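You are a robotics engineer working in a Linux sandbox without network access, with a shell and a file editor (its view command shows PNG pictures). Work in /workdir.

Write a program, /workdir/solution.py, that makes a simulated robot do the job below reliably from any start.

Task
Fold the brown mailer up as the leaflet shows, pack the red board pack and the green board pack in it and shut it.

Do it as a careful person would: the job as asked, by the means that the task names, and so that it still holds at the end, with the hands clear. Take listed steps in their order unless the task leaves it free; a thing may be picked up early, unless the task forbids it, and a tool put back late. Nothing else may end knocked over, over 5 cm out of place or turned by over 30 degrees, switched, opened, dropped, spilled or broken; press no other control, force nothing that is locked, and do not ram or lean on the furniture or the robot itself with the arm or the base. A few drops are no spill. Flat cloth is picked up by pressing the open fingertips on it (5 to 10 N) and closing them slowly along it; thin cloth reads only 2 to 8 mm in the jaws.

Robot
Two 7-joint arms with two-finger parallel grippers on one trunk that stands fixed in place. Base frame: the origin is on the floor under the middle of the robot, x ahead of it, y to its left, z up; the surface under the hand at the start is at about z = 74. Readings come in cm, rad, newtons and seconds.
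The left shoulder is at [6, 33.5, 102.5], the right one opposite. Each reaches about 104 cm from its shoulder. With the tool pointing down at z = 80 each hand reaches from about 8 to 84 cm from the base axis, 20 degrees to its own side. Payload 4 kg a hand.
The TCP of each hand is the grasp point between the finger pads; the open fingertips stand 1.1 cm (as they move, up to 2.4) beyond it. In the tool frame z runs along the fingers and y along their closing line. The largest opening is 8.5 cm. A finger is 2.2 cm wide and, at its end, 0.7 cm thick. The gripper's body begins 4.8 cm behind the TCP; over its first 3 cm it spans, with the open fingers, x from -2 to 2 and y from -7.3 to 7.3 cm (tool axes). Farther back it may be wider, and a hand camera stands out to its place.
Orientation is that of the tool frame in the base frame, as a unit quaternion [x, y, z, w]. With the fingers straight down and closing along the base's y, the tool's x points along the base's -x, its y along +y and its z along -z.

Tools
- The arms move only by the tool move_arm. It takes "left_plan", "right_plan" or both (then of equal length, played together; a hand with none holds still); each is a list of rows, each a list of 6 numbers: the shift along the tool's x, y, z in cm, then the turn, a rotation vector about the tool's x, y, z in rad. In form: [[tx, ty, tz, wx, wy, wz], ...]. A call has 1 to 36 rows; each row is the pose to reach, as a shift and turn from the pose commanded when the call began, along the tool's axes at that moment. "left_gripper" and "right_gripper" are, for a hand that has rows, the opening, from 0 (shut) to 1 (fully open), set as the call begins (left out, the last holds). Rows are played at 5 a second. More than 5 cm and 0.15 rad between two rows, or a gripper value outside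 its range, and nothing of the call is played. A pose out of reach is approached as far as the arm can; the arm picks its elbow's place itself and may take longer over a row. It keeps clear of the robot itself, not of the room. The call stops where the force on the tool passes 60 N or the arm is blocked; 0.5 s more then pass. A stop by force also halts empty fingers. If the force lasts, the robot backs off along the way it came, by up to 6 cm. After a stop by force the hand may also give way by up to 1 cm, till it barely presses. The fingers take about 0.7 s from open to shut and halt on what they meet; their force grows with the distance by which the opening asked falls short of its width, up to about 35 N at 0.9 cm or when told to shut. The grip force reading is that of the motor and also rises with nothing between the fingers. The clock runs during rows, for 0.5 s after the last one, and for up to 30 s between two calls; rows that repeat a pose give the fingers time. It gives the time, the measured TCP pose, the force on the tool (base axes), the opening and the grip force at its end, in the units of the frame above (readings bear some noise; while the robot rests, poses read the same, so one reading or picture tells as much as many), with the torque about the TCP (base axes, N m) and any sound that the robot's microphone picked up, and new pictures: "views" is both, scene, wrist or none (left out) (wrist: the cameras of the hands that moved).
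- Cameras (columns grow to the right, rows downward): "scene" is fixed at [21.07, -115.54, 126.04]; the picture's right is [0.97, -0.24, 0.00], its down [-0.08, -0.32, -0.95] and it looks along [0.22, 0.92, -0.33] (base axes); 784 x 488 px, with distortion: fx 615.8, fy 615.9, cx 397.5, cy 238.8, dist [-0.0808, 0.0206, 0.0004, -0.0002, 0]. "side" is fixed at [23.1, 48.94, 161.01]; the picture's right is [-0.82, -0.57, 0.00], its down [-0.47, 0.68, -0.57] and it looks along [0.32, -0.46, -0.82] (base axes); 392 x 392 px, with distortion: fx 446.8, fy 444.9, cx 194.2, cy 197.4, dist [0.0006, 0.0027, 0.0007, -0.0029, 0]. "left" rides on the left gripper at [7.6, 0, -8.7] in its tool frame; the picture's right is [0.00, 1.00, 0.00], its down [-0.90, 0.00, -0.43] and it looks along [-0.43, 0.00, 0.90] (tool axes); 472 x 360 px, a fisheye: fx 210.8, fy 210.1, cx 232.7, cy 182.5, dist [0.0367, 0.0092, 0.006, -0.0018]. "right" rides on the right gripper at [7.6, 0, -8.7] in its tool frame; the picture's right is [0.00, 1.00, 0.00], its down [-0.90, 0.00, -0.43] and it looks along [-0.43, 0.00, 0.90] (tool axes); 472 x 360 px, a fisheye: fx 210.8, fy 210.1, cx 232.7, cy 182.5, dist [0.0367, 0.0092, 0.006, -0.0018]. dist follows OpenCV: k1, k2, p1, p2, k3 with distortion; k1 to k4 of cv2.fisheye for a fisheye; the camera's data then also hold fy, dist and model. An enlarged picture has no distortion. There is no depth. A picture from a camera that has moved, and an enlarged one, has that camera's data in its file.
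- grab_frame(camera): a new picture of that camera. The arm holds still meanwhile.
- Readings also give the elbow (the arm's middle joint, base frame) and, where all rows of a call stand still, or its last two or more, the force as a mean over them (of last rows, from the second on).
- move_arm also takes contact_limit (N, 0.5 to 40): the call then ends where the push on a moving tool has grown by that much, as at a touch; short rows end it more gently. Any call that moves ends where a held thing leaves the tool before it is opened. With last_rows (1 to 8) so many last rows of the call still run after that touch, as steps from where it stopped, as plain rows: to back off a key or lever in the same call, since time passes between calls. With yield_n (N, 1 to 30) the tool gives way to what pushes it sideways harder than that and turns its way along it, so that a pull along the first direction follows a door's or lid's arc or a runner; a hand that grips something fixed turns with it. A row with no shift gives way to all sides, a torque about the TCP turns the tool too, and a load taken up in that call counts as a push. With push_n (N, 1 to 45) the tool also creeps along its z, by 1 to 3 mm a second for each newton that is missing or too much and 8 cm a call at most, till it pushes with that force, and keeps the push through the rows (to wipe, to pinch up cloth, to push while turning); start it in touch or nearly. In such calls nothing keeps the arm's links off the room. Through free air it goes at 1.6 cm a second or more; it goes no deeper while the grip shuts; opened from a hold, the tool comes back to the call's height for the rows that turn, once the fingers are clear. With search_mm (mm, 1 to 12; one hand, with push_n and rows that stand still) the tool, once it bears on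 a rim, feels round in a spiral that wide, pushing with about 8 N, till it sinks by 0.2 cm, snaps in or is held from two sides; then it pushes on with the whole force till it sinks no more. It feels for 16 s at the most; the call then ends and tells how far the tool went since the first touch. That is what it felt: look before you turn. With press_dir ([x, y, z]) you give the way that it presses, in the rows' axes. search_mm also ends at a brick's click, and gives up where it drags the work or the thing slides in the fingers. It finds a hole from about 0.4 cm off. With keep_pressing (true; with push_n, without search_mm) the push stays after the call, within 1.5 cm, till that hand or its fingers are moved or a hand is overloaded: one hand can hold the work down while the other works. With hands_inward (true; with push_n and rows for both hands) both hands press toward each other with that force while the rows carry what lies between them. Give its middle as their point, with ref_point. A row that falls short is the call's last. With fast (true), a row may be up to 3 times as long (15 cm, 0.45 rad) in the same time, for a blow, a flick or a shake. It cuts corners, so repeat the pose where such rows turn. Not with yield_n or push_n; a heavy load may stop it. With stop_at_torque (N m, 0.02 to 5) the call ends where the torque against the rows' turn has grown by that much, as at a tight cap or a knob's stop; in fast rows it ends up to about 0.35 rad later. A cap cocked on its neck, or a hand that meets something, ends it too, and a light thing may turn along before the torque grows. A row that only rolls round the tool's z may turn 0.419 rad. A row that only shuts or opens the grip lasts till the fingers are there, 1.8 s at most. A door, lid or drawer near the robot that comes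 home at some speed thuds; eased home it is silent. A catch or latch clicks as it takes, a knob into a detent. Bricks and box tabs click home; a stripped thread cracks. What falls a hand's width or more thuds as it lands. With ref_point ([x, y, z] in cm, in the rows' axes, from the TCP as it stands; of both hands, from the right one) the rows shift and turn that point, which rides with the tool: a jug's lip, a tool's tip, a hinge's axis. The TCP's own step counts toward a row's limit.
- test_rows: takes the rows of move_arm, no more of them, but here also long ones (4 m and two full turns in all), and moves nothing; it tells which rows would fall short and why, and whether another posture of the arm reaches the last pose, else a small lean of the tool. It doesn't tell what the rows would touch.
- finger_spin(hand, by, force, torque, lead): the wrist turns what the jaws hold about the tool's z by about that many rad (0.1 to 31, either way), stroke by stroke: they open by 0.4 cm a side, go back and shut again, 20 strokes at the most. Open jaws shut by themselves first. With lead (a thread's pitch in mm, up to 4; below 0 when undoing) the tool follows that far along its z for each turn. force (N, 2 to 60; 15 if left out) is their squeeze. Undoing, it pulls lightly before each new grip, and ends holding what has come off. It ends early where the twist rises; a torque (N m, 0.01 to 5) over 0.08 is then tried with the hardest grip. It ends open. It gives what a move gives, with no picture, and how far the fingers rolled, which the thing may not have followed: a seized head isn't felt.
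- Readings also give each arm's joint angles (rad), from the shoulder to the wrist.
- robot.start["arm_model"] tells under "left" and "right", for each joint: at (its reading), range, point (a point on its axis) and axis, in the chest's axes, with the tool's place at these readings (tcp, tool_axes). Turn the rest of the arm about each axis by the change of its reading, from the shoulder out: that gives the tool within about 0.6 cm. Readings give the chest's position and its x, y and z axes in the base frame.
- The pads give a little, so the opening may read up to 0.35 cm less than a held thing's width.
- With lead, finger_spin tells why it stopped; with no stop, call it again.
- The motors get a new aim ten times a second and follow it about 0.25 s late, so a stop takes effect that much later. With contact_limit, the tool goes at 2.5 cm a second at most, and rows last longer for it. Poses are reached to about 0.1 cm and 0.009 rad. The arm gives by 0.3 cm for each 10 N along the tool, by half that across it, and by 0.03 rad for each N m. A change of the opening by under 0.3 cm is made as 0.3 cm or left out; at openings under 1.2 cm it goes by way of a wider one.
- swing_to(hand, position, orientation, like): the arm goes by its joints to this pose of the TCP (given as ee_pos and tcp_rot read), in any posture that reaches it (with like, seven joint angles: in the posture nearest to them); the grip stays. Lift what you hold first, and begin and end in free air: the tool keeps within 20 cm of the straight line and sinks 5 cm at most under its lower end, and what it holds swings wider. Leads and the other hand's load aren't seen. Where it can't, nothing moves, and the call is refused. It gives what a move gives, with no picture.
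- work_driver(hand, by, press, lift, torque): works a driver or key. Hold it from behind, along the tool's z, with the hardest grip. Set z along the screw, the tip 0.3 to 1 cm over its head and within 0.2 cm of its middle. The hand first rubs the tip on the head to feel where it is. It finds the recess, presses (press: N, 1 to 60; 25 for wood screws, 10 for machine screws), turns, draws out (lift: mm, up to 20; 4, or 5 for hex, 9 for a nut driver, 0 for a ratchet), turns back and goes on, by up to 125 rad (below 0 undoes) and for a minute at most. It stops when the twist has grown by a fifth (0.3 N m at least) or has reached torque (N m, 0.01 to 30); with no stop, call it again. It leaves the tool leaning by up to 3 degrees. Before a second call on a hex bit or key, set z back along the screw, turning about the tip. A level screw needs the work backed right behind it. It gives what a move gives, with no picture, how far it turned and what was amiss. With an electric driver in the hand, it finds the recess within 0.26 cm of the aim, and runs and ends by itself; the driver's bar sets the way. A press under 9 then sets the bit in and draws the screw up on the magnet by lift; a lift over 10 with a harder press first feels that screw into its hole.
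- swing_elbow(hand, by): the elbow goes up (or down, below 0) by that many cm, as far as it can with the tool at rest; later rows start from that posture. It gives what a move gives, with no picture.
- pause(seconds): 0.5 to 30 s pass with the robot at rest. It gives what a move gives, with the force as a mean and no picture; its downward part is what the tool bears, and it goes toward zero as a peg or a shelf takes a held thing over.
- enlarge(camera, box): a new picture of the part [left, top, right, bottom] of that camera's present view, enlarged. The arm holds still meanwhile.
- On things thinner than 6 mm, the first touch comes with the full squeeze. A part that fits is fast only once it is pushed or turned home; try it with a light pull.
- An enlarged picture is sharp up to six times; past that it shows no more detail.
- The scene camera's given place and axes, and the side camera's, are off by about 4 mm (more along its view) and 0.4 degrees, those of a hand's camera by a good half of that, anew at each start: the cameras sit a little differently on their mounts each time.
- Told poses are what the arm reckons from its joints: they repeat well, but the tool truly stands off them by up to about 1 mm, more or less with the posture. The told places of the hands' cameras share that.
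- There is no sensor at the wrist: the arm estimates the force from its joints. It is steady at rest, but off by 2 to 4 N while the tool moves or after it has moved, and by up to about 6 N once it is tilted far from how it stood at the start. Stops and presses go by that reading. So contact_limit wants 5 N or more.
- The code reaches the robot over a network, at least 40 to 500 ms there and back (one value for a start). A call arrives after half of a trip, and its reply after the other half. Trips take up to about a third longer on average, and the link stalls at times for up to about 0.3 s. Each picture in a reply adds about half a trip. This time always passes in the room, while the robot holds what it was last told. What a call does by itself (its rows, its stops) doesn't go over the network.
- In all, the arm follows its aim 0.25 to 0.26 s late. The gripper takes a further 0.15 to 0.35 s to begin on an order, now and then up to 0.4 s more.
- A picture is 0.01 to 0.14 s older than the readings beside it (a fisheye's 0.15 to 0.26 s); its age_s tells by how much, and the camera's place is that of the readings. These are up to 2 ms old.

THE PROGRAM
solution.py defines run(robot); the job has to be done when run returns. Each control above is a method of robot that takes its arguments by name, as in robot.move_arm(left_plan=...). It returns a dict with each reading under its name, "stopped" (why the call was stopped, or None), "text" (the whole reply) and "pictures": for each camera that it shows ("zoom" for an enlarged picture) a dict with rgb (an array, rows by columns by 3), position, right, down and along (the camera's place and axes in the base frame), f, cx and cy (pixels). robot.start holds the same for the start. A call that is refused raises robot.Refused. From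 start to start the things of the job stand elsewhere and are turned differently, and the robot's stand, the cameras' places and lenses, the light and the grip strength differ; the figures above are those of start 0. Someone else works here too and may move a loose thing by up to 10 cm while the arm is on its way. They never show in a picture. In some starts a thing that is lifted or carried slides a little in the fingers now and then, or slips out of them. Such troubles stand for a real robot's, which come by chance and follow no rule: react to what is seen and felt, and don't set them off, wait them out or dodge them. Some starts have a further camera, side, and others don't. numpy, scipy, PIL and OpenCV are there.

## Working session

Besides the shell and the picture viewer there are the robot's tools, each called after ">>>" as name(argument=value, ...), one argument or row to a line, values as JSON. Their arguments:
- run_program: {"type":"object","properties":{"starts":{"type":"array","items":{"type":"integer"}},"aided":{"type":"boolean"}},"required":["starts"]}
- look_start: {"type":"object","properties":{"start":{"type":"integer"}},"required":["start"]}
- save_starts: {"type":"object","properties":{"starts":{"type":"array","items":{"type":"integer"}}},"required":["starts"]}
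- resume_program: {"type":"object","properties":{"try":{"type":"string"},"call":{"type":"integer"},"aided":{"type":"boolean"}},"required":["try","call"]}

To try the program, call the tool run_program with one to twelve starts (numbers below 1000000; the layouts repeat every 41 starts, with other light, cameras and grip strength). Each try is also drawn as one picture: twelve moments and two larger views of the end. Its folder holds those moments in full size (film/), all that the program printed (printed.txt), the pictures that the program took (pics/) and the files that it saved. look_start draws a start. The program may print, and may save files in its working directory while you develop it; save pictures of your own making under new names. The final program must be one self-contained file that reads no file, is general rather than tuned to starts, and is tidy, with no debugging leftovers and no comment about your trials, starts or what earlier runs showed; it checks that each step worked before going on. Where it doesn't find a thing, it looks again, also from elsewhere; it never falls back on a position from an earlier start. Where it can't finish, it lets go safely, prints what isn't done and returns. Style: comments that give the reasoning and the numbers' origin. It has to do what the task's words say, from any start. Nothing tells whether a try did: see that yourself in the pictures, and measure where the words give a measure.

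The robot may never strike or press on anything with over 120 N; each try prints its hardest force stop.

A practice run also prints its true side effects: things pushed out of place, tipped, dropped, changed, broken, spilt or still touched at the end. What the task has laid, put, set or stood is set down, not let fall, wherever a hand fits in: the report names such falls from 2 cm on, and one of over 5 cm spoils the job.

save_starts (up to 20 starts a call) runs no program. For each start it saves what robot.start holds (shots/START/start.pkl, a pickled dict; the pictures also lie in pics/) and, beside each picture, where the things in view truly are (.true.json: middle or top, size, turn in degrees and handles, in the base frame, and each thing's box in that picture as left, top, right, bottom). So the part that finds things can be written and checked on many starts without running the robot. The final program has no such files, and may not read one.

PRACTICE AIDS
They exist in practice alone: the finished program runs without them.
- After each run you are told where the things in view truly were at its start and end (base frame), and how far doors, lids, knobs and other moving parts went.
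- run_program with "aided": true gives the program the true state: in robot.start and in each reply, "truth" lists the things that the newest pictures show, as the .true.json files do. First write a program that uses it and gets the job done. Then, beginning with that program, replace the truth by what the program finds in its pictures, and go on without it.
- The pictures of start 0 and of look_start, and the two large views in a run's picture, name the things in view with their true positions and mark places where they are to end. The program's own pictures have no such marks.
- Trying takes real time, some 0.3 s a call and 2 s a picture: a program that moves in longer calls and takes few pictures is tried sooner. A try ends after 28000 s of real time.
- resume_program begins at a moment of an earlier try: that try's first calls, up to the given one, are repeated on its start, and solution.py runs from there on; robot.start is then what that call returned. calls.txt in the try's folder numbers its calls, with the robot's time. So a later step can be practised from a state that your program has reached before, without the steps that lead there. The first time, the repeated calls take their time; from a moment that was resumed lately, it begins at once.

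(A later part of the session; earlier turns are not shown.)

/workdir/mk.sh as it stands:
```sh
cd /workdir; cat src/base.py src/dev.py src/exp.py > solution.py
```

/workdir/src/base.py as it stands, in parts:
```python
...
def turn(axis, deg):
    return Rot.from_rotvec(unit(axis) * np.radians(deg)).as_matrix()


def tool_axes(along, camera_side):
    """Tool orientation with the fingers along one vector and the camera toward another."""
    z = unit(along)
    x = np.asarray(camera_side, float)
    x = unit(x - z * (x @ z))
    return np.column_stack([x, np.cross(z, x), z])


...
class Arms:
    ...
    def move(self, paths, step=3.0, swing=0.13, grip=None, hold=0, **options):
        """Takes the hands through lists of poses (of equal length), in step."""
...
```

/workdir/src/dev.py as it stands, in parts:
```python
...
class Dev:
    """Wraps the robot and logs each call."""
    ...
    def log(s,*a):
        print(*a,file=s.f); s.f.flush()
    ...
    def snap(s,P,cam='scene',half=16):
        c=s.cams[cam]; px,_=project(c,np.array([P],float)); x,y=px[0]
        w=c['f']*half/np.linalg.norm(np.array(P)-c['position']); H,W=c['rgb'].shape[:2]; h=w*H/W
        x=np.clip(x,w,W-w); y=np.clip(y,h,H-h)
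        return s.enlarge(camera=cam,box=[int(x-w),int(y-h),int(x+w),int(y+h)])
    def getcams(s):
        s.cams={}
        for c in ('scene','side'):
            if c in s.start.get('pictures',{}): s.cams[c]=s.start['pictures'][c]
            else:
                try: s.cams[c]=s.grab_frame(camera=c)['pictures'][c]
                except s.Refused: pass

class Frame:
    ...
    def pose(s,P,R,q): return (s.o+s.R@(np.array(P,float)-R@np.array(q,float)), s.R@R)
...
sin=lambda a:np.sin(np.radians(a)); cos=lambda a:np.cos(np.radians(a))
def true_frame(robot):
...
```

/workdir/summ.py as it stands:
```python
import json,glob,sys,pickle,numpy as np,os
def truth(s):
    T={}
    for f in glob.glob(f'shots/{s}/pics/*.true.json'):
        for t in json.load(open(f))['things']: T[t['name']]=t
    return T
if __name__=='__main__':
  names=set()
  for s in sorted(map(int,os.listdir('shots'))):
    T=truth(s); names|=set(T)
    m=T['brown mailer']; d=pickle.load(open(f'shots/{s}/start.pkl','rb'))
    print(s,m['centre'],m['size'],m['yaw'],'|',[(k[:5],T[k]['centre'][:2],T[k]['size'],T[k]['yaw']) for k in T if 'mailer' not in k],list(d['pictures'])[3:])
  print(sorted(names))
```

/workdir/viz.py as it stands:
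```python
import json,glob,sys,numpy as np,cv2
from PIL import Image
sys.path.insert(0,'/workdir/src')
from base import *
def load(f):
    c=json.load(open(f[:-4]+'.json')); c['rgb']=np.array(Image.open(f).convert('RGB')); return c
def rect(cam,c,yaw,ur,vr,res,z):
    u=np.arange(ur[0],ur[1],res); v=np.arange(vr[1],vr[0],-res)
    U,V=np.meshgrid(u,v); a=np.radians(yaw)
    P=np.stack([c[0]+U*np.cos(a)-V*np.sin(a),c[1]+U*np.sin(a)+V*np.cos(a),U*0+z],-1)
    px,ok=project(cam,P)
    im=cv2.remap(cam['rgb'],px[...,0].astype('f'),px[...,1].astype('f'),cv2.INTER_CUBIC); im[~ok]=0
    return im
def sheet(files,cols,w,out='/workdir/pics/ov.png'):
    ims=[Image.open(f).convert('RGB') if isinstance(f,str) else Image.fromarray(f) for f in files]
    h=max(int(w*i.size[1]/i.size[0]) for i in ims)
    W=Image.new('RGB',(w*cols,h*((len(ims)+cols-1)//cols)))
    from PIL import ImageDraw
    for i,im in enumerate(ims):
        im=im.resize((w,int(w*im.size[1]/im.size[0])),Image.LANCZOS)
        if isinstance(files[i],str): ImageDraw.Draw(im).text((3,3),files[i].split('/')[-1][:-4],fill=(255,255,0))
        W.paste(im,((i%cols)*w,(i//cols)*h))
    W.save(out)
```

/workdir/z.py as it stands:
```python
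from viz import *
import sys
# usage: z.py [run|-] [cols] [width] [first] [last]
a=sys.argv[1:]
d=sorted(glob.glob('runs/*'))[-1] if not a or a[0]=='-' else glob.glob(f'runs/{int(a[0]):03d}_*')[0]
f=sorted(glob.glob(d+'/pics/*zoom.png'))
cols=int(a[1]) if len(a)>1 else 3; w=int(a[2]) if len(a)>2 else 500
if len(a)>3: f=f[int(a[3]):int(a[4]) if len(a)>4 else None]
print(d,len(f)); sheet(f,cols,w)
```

```bash
cd /workdir; ./lg; python3 z.py - 4 390
```

```text
0 star  L[51.0,2.4,76.7] f[0,0,2] o0.0 R[35.4,-6.8,77.4] f[-2,-1,0] o0.0 | [47.8,-4.2,74.1] y-96 t0 
3 move hold L[51.0,2.4,76.6] f[-5,5,24] o0.0 R[35.3,-6.8,77.4] f[-2,-1,0] o0.0 | [47.8,-4.2,74.1] y-96 t0 
4 move side0.3 L[51.0,2.4,76.6] f[-5,5,23] o0.0 R[36.8,-0.9,76.4] f[-6,-1,5] o0.0 | [47.8,-4.2,74.1] y-96 t0 
5 move side0.3 L[51.0,2.4,76.6] f[-5,4,23] o0.0 R[37.3,-1.0,78.1] f[0,1,0] o0.0 | [47.9,-4.2,74.1] y-96 t0 
6 move side0.3 L[51.0,2.4,76.6] f[-5,4,23] o0.0 R[35.9,-0.9,78.3] f[1,0,0] o0.0 | [47.9,-4.2,74.1] y-96 t0 
7 move side0.6 L[51.0,2.4,76.6] f[-4,4,23] o0.0 R[36.8,-0.9,76.4] f[-10,2,4] o0.0 | [47.9,-4.2,74.1] y-96 t0 
8 move side0.6 L[51.1,2.3,76.6] f[-4,3,22] o0.0 R[37.2,-1.1,77.9] f[-10,-1,-2] o0.0 | [48.0,-4.3,74.1] y-95 t0 F18
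9 move side0.6 L[51.1,2.3,76.6] f[-4,3,23] o0.0 R[36.0,-0.9,78.4] f[-1,-1,-1] o0.0 | [48.0,-4.3,74.1] y-95 t0 F3
10 move side-in0.6 L[51.1,2.3,76.6] f[-3,3,22] o0.0 R[37.0,-1.2,76.4] f[-11,-2,5] o0.0 | [48.1,-4.3,74.1] y-95 t0 F3
11 move side-in0.6 L[51.2,2.3,76.6] f[-3,3,22] o0.0 R[37.4,-1.3,78.0] f[-8,-1,0] o0.0 | [48.1,-4.3,74.1] y-95 t0 F22
12 move side-in0.6 L[51.2,2.3,76.6] f[-3,3,22] o0.0 R[36.3,-1.1,78.4] f[-1,-1,0] o0.0 | [48.1,-4.3,74.1] y-95 t0 F5
13 move side-in0.6 L[51.2,2.3,76.6] f[-3,3,22] o0.0 R[38.8,-1.4,78.6] f[-1,0,-1] o0.0 | [48.1,-4.3,74.1] y-95 t0 F4
14 move back0.5 L[51.2,2.3,76.6] f[-2,3,22] o0.0 R[37.2,-6.3,76.4] f[-7,2,4] o0.0 | [48.1,-4.3,74.1] y-95 t0 F4
15 move back0.5 L[51.2,2.3,76.6] f[-2,2,22] o0.0 R[37.6,-6.4,77.9] f[-4,0,-3] o0.0 | [48.2,-4.4,74.1] y-95 t0 F24
16 move back0.5 L[51.2,2.3,76.6] f[-2,2,22] o0.0 R[36.2,-6.2,78.4] f[-1,-1,1] o0.0 | [48.2,-4.4,74.1] y-95 t0 F6
17 move back0.5 L[51.2,2.3,76.6] f[-2,2,22] o0.0 R[38.7,-6.4,78.6] f[-1,-1,0] o0.0 | [48.2,-4.4,74.1] y-95 t0 F5
18 move slide L[51.2,2.3,76.6] f[-2,2,22] o0.0 R[31.2,-5.8,79.5] f[-1,1,0] o6.04 | [48.2,-4.4,74.1] y-95 t0 F5
19 move slide L[47.1,2.8,76.6] f[4,1,15] o0.0 R[31.3,-5.8,79.5] f[-1,1,0] o6.04 | [48.2,-4.4,74.1] y-95 t0 F5
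20 move slide L[47.2,2.9,76.6] f[5,2,15] o0.0 R[39.6,-6.8,79.2] f[-13,-4,2] o6.2 | [48.7,-4.2,74.1] y-92 t0 F18
22 move release L[47.2,2.9,76.6] f[5,2,15] o0.0 R[39.4,-6.9,77.9] f[-10,-6,3] o6.12 | [48.7,-4.2,74.1] y-92 t0 F2
23 move bend60 L[47.2,2.9,76.6] f[5,3,15] o0.0 R[42.0,-6.9,80.4] f[-4,-2,0] o6.04 | [49.0,-4.2,74.1] y-90 t0 F6
24 move release L[47.2,2.9,76.6] f[5,2,15] o0.0 R[39.7,-6.7,78.1] f[-2,-4,3] o6.04 | [48.9,-4.2,74.1] y-90 t0 F2
25 move bend90 L[47.2,2.9,76.6] f[5,2,15] o0.0 R[45.2,-7.1,79.8] f[-2,-1,0] o6.04 | [49.0,-4.2,74.1] y-90 t0 F7
27 move release L[47.2,2.9,76.6] f[5,2,15] o0.0 R[39.8,-6.7,78.4] f[-4,0,-1] o6.04 | [49.0,-4.2,74.1] y-90 t0 F6
28 move bend110 L[47.1,2.9,76.6] f[5,2,15] o0.0 R[46.5,-7.3,79.4] f[-1,-1,1] o6.04 | [49.0,-4.2,74.1] y-90 t0 F7
29 move release L[47.1,2.9,76.6] f[5,2,15] o0.0 R[40.3,-6.7,79.6] f[-2,0,-1] o6.04 | [49.0,-4.2,74.1] y-90 t0 F7
30 move bend130 L[47.1,2.9,76.6] f[4,2,15] o0.0 R[47.6,-7.3,78.8] f[-2,0,0] o6.04 | [49.0,-4.2,74.1] y-90 t0 F7
32 move release L[47.1,2.8,76.6] f[4,2,15] o0.0 R[41.4,-6.8,80.3] f[0,-1,-1] o6.04 | [49.0,-4.2,74.1] y-90 t0 F7
33 move bend150 L[47.1,2.8,76.6] f[4,2,15] o0.0 R[48.4,-7.4,77.9] f[-1,1,0] o6.04 | [49.0,-4.2,74.1] y-90 t0 F7
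34 move release L[47.1,2.8,76.6] f[4,2,15] o0.0 R[43.6,-7.0,80.3] f[-3,-1,-1] o6.04 | [49.0,-4.2,74.1] y-90 t0 F7
35 paus release L[47.1,2.8,76.6] f[4,2,15] o0.0 R[43.6,-7.0,80.3] f[-3,-1,-1] o6.04 | [49.0,-4.2,74.1] y-90 t0 F7
runs/007_start0 4
```

View /workdir/pics/ov.png

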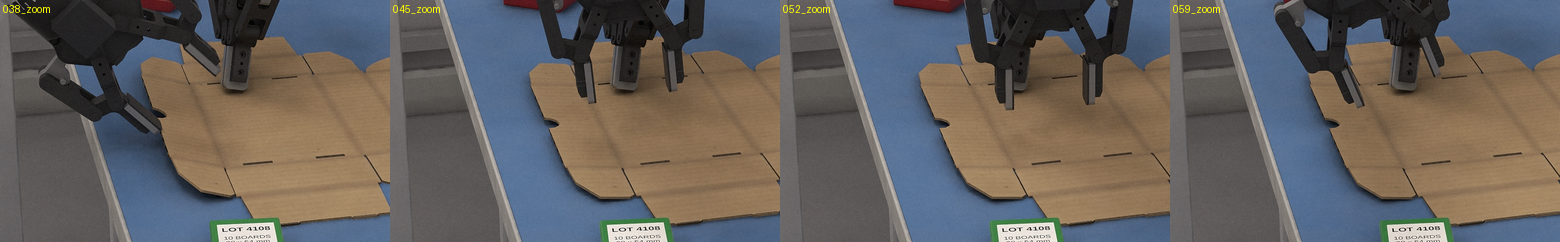

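```bash
cd /workdir; cat > src/exp.py <<'E'
def run(robot):
    robot=Dev(robot); robot.getcams()
    A=Arms(robot)
    robot.tag='hold'
    p,R=A.pose['left']
    A.move({'left':[(p-[0,0,1.3],R)]})
    F=lambda: robot.truth['brown mailer front wall']['now']
    U=2.5; B=true_frame(robot); dl=0.55
    def P(v,z,ph=-3): return B.pose([U,v,z],tool_axes([0,sin(ph),-cos(ph)],[0,-1,0]),[-1.1,0,2.42])
    robot.tag='lift'
    A.move({'right':[P(-10.8,0.3),P(-10.7,-0.22),P(-10.5,-0.22),P(-10.23+dl,-0.22)]},hold=1)
    A.move({'right':[P(-5.6-(4.63-d)*cos(t),(4.63-d/2)*sin(t)-0.15) for t,d in ((10,dl),(20,dl),(30,dl),(40,dl),(50,dl))]})
    A.move({'right':[P(-9.5,3.2),P(-11,1.8)]},hold=1)
    def C(th,r=3.3): return P(-5.6-r*cos(th)-0.08*sin(th),0.08+r*sin(th)-0.08*cos(th),float(np.clip(92-th,0,30)))
    A.move({'right':[P(-11,0.3,10),P(-10.3,0.3,10),C(25),C(35),C(50)]})
    low=50
    for a in (70,90,105,120,140,160):
        if F()<20: break
        robot.tag=f'bend{a}'
        A.move({'right':[C(t) for t in np.arange(a,low,-15)[::-1]]},hold=2)
        if a in(140,): robot.snap([42,-6,76])
        robot.tag='release'
        low=a-60 if a>70 else 25
        A.move({'right':[C(t) for t in np.linspace(a,low,4)]},hold=1)
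    robot.pause(seconds=5)
    robot.snap([42,-6,76])
    robot.tag='drag'
    A.move({'right':[P(-11,8,0)],'left':[(p+[0,3,5],R)]},step=4)
    A.move({'right':[([52,-32,84],tool_axes([0,0,-1],[-1,0,0]))],'left':[B.pose([0,1,1],tool_axes([0,0,-1],[-.3,1,0]),[0,0,1.1])]},step=4,grip={'left':8.5})
    L=lambda u,v,z,a=0:B.pose([u,v,z],turn([0,0,1],a)@tool_axes([0,0,-1],[-.3,1,0]),[0,0,1.1])
    A.move({'left':[L(0,1,-0.4)]},step=0.5)
    A.move({'left':[L(-3,1,-0.4)]},step=1)
    A.move({'left':[L(-3,1,-0.4,-20)]},step=1)
    A.move({'left':[L(-3,1,5,-20),L(-12,1,5,-20)]})
    for ax,a in (('y',0),('y',15),('y',35),('y',55),('x',15),('x',35),('x',50)):
        robot.tag=f'tip{ax}{a}'
        R=tool_axes([0,0,-1],[-1,0,0])@turn([0,1,0] if ax=='y' else [1,0,0],-a if ax=='y' else -a)
        h=2.3*cos(a)+(1.1 if ax=='y' else .75)*sin(a)
        A.move({'right':[([55,-32,74+h+1],R),([55,-32,74+h],R),([55,-32,74+h-.4],R)]},hold=1)
        print(ax,a,robot.last['right_ee_pos'],robot.last['right_tcp_rot'],robot.last['right_wrist_force'])
        A.pose['right']=A.pose['right']; A.move({'right':[([55,-32,74+h+1],R)]})
E
sh mk.sh
```

```text
(no output)
```

>>> resume_program(
  try="004_start0",
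  call=7,
  aided=true,
)

```text
start 0: the program ran to its end; ended at 73 s after 29 calls; force stops 0; side effects: none; picture: runs/008_start0/film.png
truly, at the start (base frame, cm): brown mailer middle [47.8, -4.2, 74.1], turned -96.0 degrees; red board pack middle [43.7, 27.6, 75.0], turned 54.0 degrees; brown mailer inside top [48.2, -4.2, 74.2], turned -96.0 degrees; green board pack middle [41.0, -28.1, 75.0], turned -8.0 degrees; brown mailer right inner wall middle [46.0, -20.4, 74.1], turned to 0.0 degrees (shut 90.0, open 0.0); brown mailer right wall top middle [46.3, -17.9, 74.1], turned to 0.0 degrees (shut 90.0, open 0.0); brown mailer right outer wall middle [46.6, -15.3, 74.1], turned to -0.0 degrees (shut 90.0, open 0.0); brown mailer right back ear middle [54.4, -16.0, 74.1], turned to 0.0 degrees (shut 90.0, open 0.0); brown mailer right front ear middle [38.9, -14.3, 74.1], turned to -0.0 degrees (shut 90.0, open 0.0); brown mailer right lid wing middle [62.7, -15.6, 74.1], turned to 0.0 degrees (shut 90.0, open 0.0); brown mailer back wall middle [55.7, -5.0, 74.1], turned to -0.0 degrees (shut 90.0, open 0.0); brown mailer left inner wall middle [49.6, 12.0, 74.1], turned to 0.0 degrees (shut 90.0, open 0.0); brown mailer left front ear middle [41.3, 7.6, 74.1], turned to -0.0 degrees (shut 90.0, open 0.0); brown mailer left wall top middle [49.3, 9.5, 74.1], turned to 0.0 degrees (shut 90.0, open 0.0); brown mailer left outer wall middle [49.0, 7.0, 74.1], turned to -0.0 degrees (shut 90.0, open 0.0); brown mailer front wall middle [40.0, -3.3, 74.1], turned to 0.0 degrees (shut 90.0, open 0.0)
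truly, at the end (base frame, cm): brown mailer middle [48.1, -4.3, 74.1], turned -95.0 degrees; red board pack middle [43.7, 27.6, 75.0], turned 54.0 degrees; brown mailer inside top [48.5, -4.3, 74.2], turned -95.0 degrees; green board pack middle [41.0, -28.1, 75.0], turned -8.0 degrees; brown mailer left outer wall middle [49.1, 6.8, 74.1], turned to 0.0 degrees (shut 90.0, open 0.0); brown mailer left wall top middle [49.3, 9.4, 74.1], turned to -0.0 degrees (shut 90.0, open 0.0); brown mailer left inner wall middle [49.5, 11.9, 74.1], turned to -0.0 degrees (shut 90.0, open 0.0); brown mailer left back ear middle [56.8, 6.0, 74.1], turned to 0.1 degrees (shut 90.0, open 0.0); brown mailer left front ear middle [41.3, 7.3, 74.1], turned to 0.2 degrees (shut 90.0, open 0.0); brown mailer right inner wall middle [46.6, -20.6, 74.1], turned to -0.0 degrees (shut 90.0, open 0.0); brown mailer back wall middle [56.0, -5.0, 74.1], turned to 0.0 degrees (shut 90.0, open 0.0); brown mailer front wall middle [40.2, -3.6, 74.1], turned to 0.1 degrees (shut 90.0, open 0.0); brown mailer right back ear middle [54.9, -16.0, 74.1], turned to 0.0 degrees (shut 90.0, open 0.0); brown mailer left lid wing middle [64.9, 4.0, 74.1], turned to 0.0 degrees (shut 90.0, open 0.0); brown mailer right wall top middle [46.9, -18.0, 74.1], turned to -0.0 degrees (shut 90.0, open 0.0); brown mailer right outer wall middle [47.1, -15.5, 74.1], turned to 0.2 degrees (shut 90.0, open 0.0)
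truly, parts that move: brown mailer right inner wall turns from 90 (shut) to 0 (open) degrees: 0 at the start, 0 to 0 on the way, -0 at the end; brown mailer right wall top turns from 90 (shut) to 0 (open) degrees: 0 at the start, 0 to 0 on the way, -0 at the end; brown mailer right outer wall turns from 90 (shut) to 0 (open) degrees: -0 at the start, -0 to 0.2 on the way, 0.2 at the end; brown mailer right back ear turns from 90 (shut) to 0 (open) degrees: 0 at the start, 0 to 0 on the way, 0 at the end; brown mailer right front ear turns from 90 (shut) to 0 (open) degrees: -0 at the start, -0 to -0 on the way, 0 at the end; brown mailer right lid wing turns from 90 (shut) to 0 (open) degrees: 0 at the start, 0 to 0 on the way, -0 at the end; brown mailer back wall turns from 90 (shut) to 0 (open) degrees: -0 at the start, -0 to 0.1 on the way, 0 at the end; brown mailer left inner wall turns from 90 (shut) to 0 (open) degrees: 0 at the start, 0 to 0 on the way, -0 at the end
y 0 [54.96, -31.98, 76.4] [0.001, 1.0, 0.0, 0.001] [-4.2, -1.0, 10.1]
y 15 [54.94, -31.97, 76.58] [0.002, 0.991, -0.001, 0.131] [-2.5, -1.7, 9.7]
y 35 [54.96, -31.96, 76.58] [0.001, 0.952, 0.0, 0.305] [-2.8, -2.6, 7.6]
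y 55 [55.34, -31.72, 77.84] [-0.003, 0.896, 0.009, 0.444] [-3.0, -3.2, 27.8]
x 15 [54.95, -31.98, 76.4] [0.0, 0.991, 0.131, 0.0] [-1.3, -0.9, 6.9]
x 35 [54.95, -31.99, 76.2] [0.0, 0.953, 0.303, 0.002] [-3.4, -0.2, 3.4]
x 50 [54.95, -31.94, 75.96] [-0.001, 0.905, 0.425, 0.001] [-3.7, -1.5, 7.0]
```

```bash
cd /workdir; ./lg | grep -v tip; python3 z.py - 2 600
```

```text
0 star  L[51.0,2.4,76.7] f[0,0,2] o0.0 R[35.4,-6.8,77.4] f[-2,-1,0] o0.0 | [47.8,-4.2,74.1] y-96 t0 
3 move hold L[51.0,2.4,76.6] f[-5,5,24] o0.0 R[35.3,-6.8,77.4] f[-2,-1,0] o0.0 | [47.8,-4.2,74.1] y-96 t0 
4 move lift L[51.0,2.4,76.6] f[-5,5,23] o0.0 R[36.4,-5.4,76.4] f[-12,0,5] o0.0 | [47.9,-4.2,74.1] y-96 t0 
5 move lift L[51.1,2.4,76.6] f[-3,4,22] o0.0 R[38.3,-5.6,79.7] f[-1,2,-1] o0.0 | [48.1,-4.3,74.1] y-95 t0 
6 move lift L[51.1,2.4,76.6] f[-3,4,22] o0.0 R[35.6,-5.3,78.4] f[1,0,0] o0.0 | [48.1,-4.3,74.1] y-95 t0 
7 move lift L[51.1,2.4,76.6] f[-3,3,22] o0.0 R[37.7,-5.5,78.2] f[-3,-2,-3] o0.0 | [48.1,-4.3,74.1] y-95 t0 
8 paus lift L[51.1,2.4,76.6] f[-3,3,22] o0.0 R[37.6,-5.5,78.2] f[-3,-2,-3] o0.0 | [48.1,-4.3,74.1] y-95 t0 
10 move drag L[51.0,5.4,81.7] f[1,0,-1] o0.0 R[35.5,-5.3,84.5] f[-2,0,-1] o0.0 | [48.1,-4.3,74.1] y-95 t0 
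11 move drag L[48.9,-4.3,76.1] f[0,0,-2] o8.46 R[51.9,-32.0,84.0] f[-2,0,-1] o0.0 | [48.1,-4.3,74.1] y-95 t0 
12 move drag L[48.8,-4.3,75.2] f[-2,2,10] o8.54 R[51.9,-32.0,84.0] f[-2,-1,-1] o0.0 | [48.1,-4.3,74.1] y-95 t0 
13 move drag L[49.2,-2.0,75.2] f[0,-5,7] o8.66 R[51.9,-32.0,84.0] f[-2,-1,-1] o0.0 | [48.1,-4.3,74.1] y-95 t0 
14 move drag L[49.6,-1.7,75.3] f[0,-2,2] o8.5 R[51.9,-32.0,84.0] f[-2,-1,-1] o0.0 | [48.1,-4.3,74.1] y-95 t0  stopped in row 3 (left hand): the held thing left the tool; the commanded pose is now the measured one
15 move drag L[50.1,7.7,80.1] f[2,0,-1] o8.46 R[51.9,-32.0,84.0] f[-2,-1,-1] o0.0 | [48.1,-4.3,74.1] y-95 t0 
runs/008_start0 1
```

View /workdir/pics/ov.png

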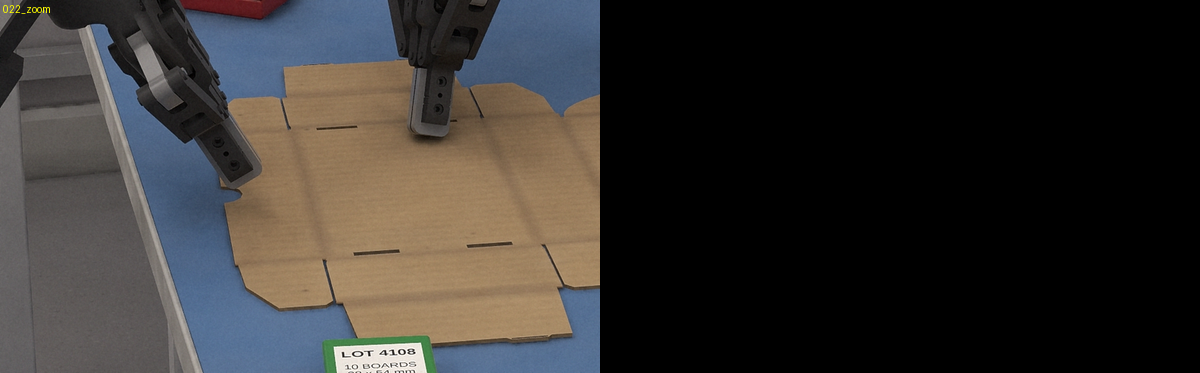

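```bash
cd /workdir; cat > src/exp.py <<'E'
def run(robot):
    robot=Dev(robot); robot.getcams()
    A=Arms(robot)
    robot.tag='hold'
    p,R=A.pose['left']
    A.move({'left':[(p-[0,0,1.3],R)]})
    F=lambda: robot.truth['brown mailer front wall']['now']
    U=-4;  dl=0.55
    def P(v,z,ph=-1): return B.pose([U,v,z],tool_axes([0,sin(ph),-cos(ph)],[0,-1,0]),[-1.1,0,2.4])
    for k in range(4):
        B=true_frame(robot)
        robot.tag='lift'
        A.move({'right':[P(-10.8,0.3),P(-10.7,-0.15),P(-10.5,-0.15),P(-10.23+dl,-0.15)]},hold=1)
        A.move({'right':[P(-5.6-(4.63-dl)*cos(t),(4.63-dl)*sin(t)-0.1) for t in (3,7,12,18,25,32,40)]})
        ok=F()>20
        A.move({'right':[P(-10.2,2.4),P(-11,1.)]},hold=1)
        if ok: break
    def C(th,r=3.3): return P(-5.6-r*cos(th)-0.08*sin(th),0.08+r*sin(th)-0.08*cos(th),float(np.clip(92-th,0,30)))
    A.move({'right':[P(-11,0.2,5),P(-10.0,0.2,5),C(15,4.2),C(25,3.9),C(35,3.6),C(50)]})
    U=1
    low=50
    for a in (70,90,105,120,140,160):
        if F()<20: break
        robot.tag=f'bend{a}'
        A.move({'right':[C(t) for t in np.arange(a,low,-15)[::-1]]},hold=2)
        if a in(140,): robot.snap([42,-6,76])
        robot.tag='release'
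        low=a-70 if a>90 else 25
        A.move({'right':[C(t) for t in np.linspace(a,low,4)]},hold=1)
    robot.pause(seconds=5)
    robot.snap([42,-6,76])
E
sh mk.sh
```

```text
(no output)
```

>>> resume_program(
  try="004_start0",
  call=7,
  aided=true,
)

```text
start 0: the program ran to its end; ended at 69 s after 22 calls; force stops 0; side effects: pk box is still touched; pk box front is still touched; picture: runs/009_start0/film.png
truly, at the start (base frame, cm): brown mailer middle [47.8, -4.2, 74.1], turned -96.0 degrees; red board pack middle [43.7, 27.6, 75.0], turned 54.0 degrees; brown mailer inside top [48.2, -4.2, 74.2], turned -96.0 degrees; green board pack middle [41.0, -28.1, 75.0], turned -8.0 degrees; brown mailer right inner wall middle [46.0, -20.4, 74.1], turned to 0.0 degrees (shut 90.0, open 0.0); brown mailer right wall top middle [46.3, -17.9, 74.1], turned to 0.0 degrees (shut 90.0, open 0.0); brown mailer right outer wall middle [46.6, -15.3, 74.1], turned to -0.0 degrees (shut 90.0, open 0.0); brown mailer right back ear middle [54.4, -16.0, 74.1], turned to 0.0 degrees (shut 90.0, open 0.0); brown mailer right front ear middle [38.9, -14.3, 74.1], turned to -0.0 degrees (shut 90.0, open 0.0); brown mailer right lid wing middle [62.7, -15.6, 74.1], turned to 0.0 degrees (shut 90.0, open 0.0); brown mailer back wall middle [55.7, -5.0, 74.1], turned to -0.0 degrees (shut 90.0, open 0.0); brown mailer left inner wall middle [49.6, 12.0, 74.1], turned to 0.0 degrees (shut 90.0, open 0.0); brown mailer left front ear middle [41.3, 7.6, 74.1], turned to -0.0 degrees (shut 90.0, open 0.0); brown mailer left wall top middle [49.3, 9.5, 74.1], turned to 0.0 degrees (shut 90.0, open 0.0); brown mailer left outer wall middle [49.0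, 7.0, 74.1], turned to -0.0 degrees (shut 90.0, open 0.0); brown mailer front wall middle [40.0, -3.3, 74.1], turned to 0.0 degrees (shut 90.0, open 0.0)
truly, at the end (base frame, cm): brown mailer middle [48.3, -4.5, 74.1], turned -94.0 degrees; red board pack middle [43.7, 27.6, 75.0], turned 54.0 degrees; brown mailer inside top [48.7, -4.5, 74.2], turned -94.0 degrees; green board pack middle [41.0, -28.1, 75.0], turned -8.0 degrees; brown mailer front wall middle [42.4, -4.1, 76.4], turned to 81.0 degrees (shut 90.0, open 0.0); brown mailer left outer wall middle [49.1, 6.7, 74.1], turned to 0.0 degrees (shut 90.0, open 0.0); brown mailer left back ear middle [56.8, 6.0, 74.1], turned to 0.1 degrees (shut 90.0, open 0.0); brown mailer left wall top middle [49.2, 9.2, 74.1], turned to -0.0 degrees (shut 90.0, open 0.0); brown mailer back wall middle [56.3, -5.0, 74.1], turned to 0.1 degrees (shut 90.0, open 0.0); brown mailer left front ear middle [43.0, 6.9, 76.2], turned to -3.6 degrees (shut 90.0, open 0.0); brown mailer left inner wall middle [49.4, 11.8, 74.1], turned to -0.0 degrees (shut 90.0, open 0.0); brown mailer right front ear middle [41.5, -15.1, 76.2], turned to -3.6 degrees (shut 90.0, open 0.0); brown mailer left lid wing middle [65.0, 4.1, 74.1], turned to 0.0 degrees (shut 90.0, open 0.0); brown mailer right outer wall middle [47.6, -15.7, 74.1], turned to 0.1 degrees (shut 90.0, open 0.0); brown mailer lid middle [64.1, -5.5, 74.1], turned to -0.1 degrees (shut 90.0, open 0.0); brown mailer right wall top middle [47.5, -18.3, 74.1], turned to -0.0 degrees (shut 90.0, open 0.0)
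truly, parts that move: brown mailer right inner wall turns from 90 (shut) to 0 (open) degrees: 0 at the start, 0 to 0 on the way, 0 at the end; brown mailer right wall top turns from 90 (shut) to 0 (open) degrees: 0 at the start, 0 to 0 on the way, -0 at the end; brown mailer right outer wall turns from 90 (shut) to 0 (open) degrees: -0 at the start, -0 to 0.1 on the way, 0.1 at the end; brown mailer right back ear turns from 90 (shut) to 0 (open) degrees: 0 at the start, 0 to 0 on the way, -0 at the end; brown mailer right front ear turns from 90 (shut) to 0 (open) degrees: -0 at the start, -14.4 to -0 on the way, -3.6 at the end; brown mailer right lid wing turns from 90 (shut) to 0 (open) degrees: 0 at the start, 0 to 0 on the way, 0 at the end; brown mailer back wall turns from 90 (shut) to 0 (open) degrees: -0 at the start, -0 to 0.1 on the way, 0.1 at the end; brown mailer left inner wall turns from 90 (shut) to 0 (open) degrees: 0 at the start, 0 to 0 on the way, -0 at the end
```

```bash
cd /workdir; ./lg | sed 's/L\[.* R\[/R[/'; python3 z.py - 2 500
```

```text
0 star  R[35.4,-6.8,77.4] f[-2,-1,0] o0.0 | [47.8,-4.2,74.1] y-96 t0 
3 move hold R[35.3,-6.8,77.4] f[-2,-1,0] o0.0 | [47.8,-4.2,74.1] y-96 t0 
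4 move lift R[37.0,1.1,76.4] f[-10,-1,3] o0.0 | [47.8,-4.2,74.1] y-96 t0 
5 move lift R[37.8,0.9,79.0] f[-10,0,3] o0.0 | [47.9,-4.2,74.1] y-96 t0 F34
6 move lift R[36.2,1.1,77.5] f[0,-1,-1] o0.0 | [47.9,-4.2,74.1] y-96 t0 F12
7 move lift R[38.2,0.9,78.2] f[-6,-1,-2] o0.0 | [47.9,-4.2,74.1] y-96 t0 F52
8 move bend70 R[38.9,-4.2,79.1] f[-5,0,-2] o0.0 | [48.3,-4.5,74.1] y-94 t0 F61
9 move release R[36.9,-4.0,77.0] f[-2,-2,0] o0.0 | [48.3,-4.5,74.1] y-94 t0 F30
10 move bend90 R[40.8,-4.4,79.9] f[-3,1,2] o0.0 | [48.3,-4.5,74.1] y-94 t0 F80
11 move release R[36.9,-4.0,77.0] f[-1,-1,1] o0.0 | [48.3,-4.5,74.1] y-94 t0 F40
12 move bend105 R[41.7,-4.5,79.9] f[-5,0,1] o0.0 | [48.3,-4.5,74.1] y-94 t0 F94
13 move release R[37.2,-4.0,77.6] f[-1,-2,2] o0.0 | [48.3,-4.5,74.1] y-94 t0 F48
14 move bend120 R[42.6,-4.6,79.6] f[-4,0,2] o0.0 | [48.3,-4.5,74.1] y-94 t0 F110
15 move release R[37.8,-4.1,78.1] f[-2,-2,-1] o0.0 | [48.3,-4.5,74.1] y-94 t0 F56
16 move bend140 R[43.4,-4.7,78.9] f[-4,0,3] o0.0 | [48.3,-4.5,74.1] y-94 t0 F129
18 move release R[39.0,-4.2,79.1] f[-2,-2,1] o0.0 | [48.3,-4.5,74.1] y-94 t0 F69
19 move bend160 R[44.0,-4.7,78.2] f[-6,0,11] o0.0 | [48.3,-4.5,74.1] y-94 t0 F145 lfe-14 rfe-14
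20 move release R[40.8,-4.4,79.8] f[-2,0,1] o0.0 | [48.3,-4.5,74.1] y-94 t0 F81 lfe-4 rfe-4
21 paus release R[40.8,-4.4,79.8] f[-2,0,1] o0.0 | [48.3,-4.5,74.1] y-94 t0 F81 lfe-4 rfe-4
runs/009_start0 2
```

View /workdir/pics/ov.png

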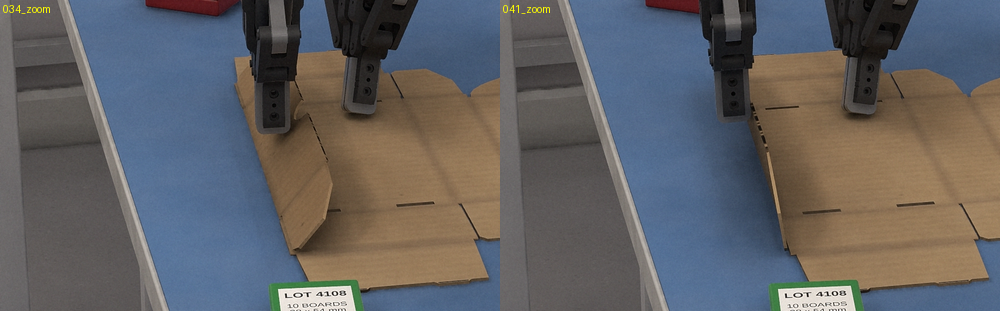

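```bash
cd /workdir
python3 - <<'E'
from viz import *
from summ import truth
ims=[]
for s in range(20):
    L=[rect(load(f'shots/{s}/pics/000_{c}.png'),[0,0],-90,[-60,60],[20,110],0.3,74.1) for c in ('scene','side','left','right')]
    a=np.stack(L).astype(float); a[a.sum(-1)==0]=np.nan
    import warnings; warnings.simplefilter('ignore')
    im=np.nan_to_num(np.where(np.isnan(a[0]),np.nanmedian(a,0),a[0])).astype('u1').copy()
    for x in (30,40,50,60,70,80,90): cv2.line(im,(0,int((110-x)/.3)),(8,int((110-x)/.3)),(255,255,0)); cv2.putText(im,str(x),(9,int((110-x)/.3)+4),0,.35,(255,255,0))
    cv2.putText(im,str(s),(370,20),0,.6,(255,255,0))
    ims.append(im)
sheet(ims,5,320)
E
```

```text
(no output)
```

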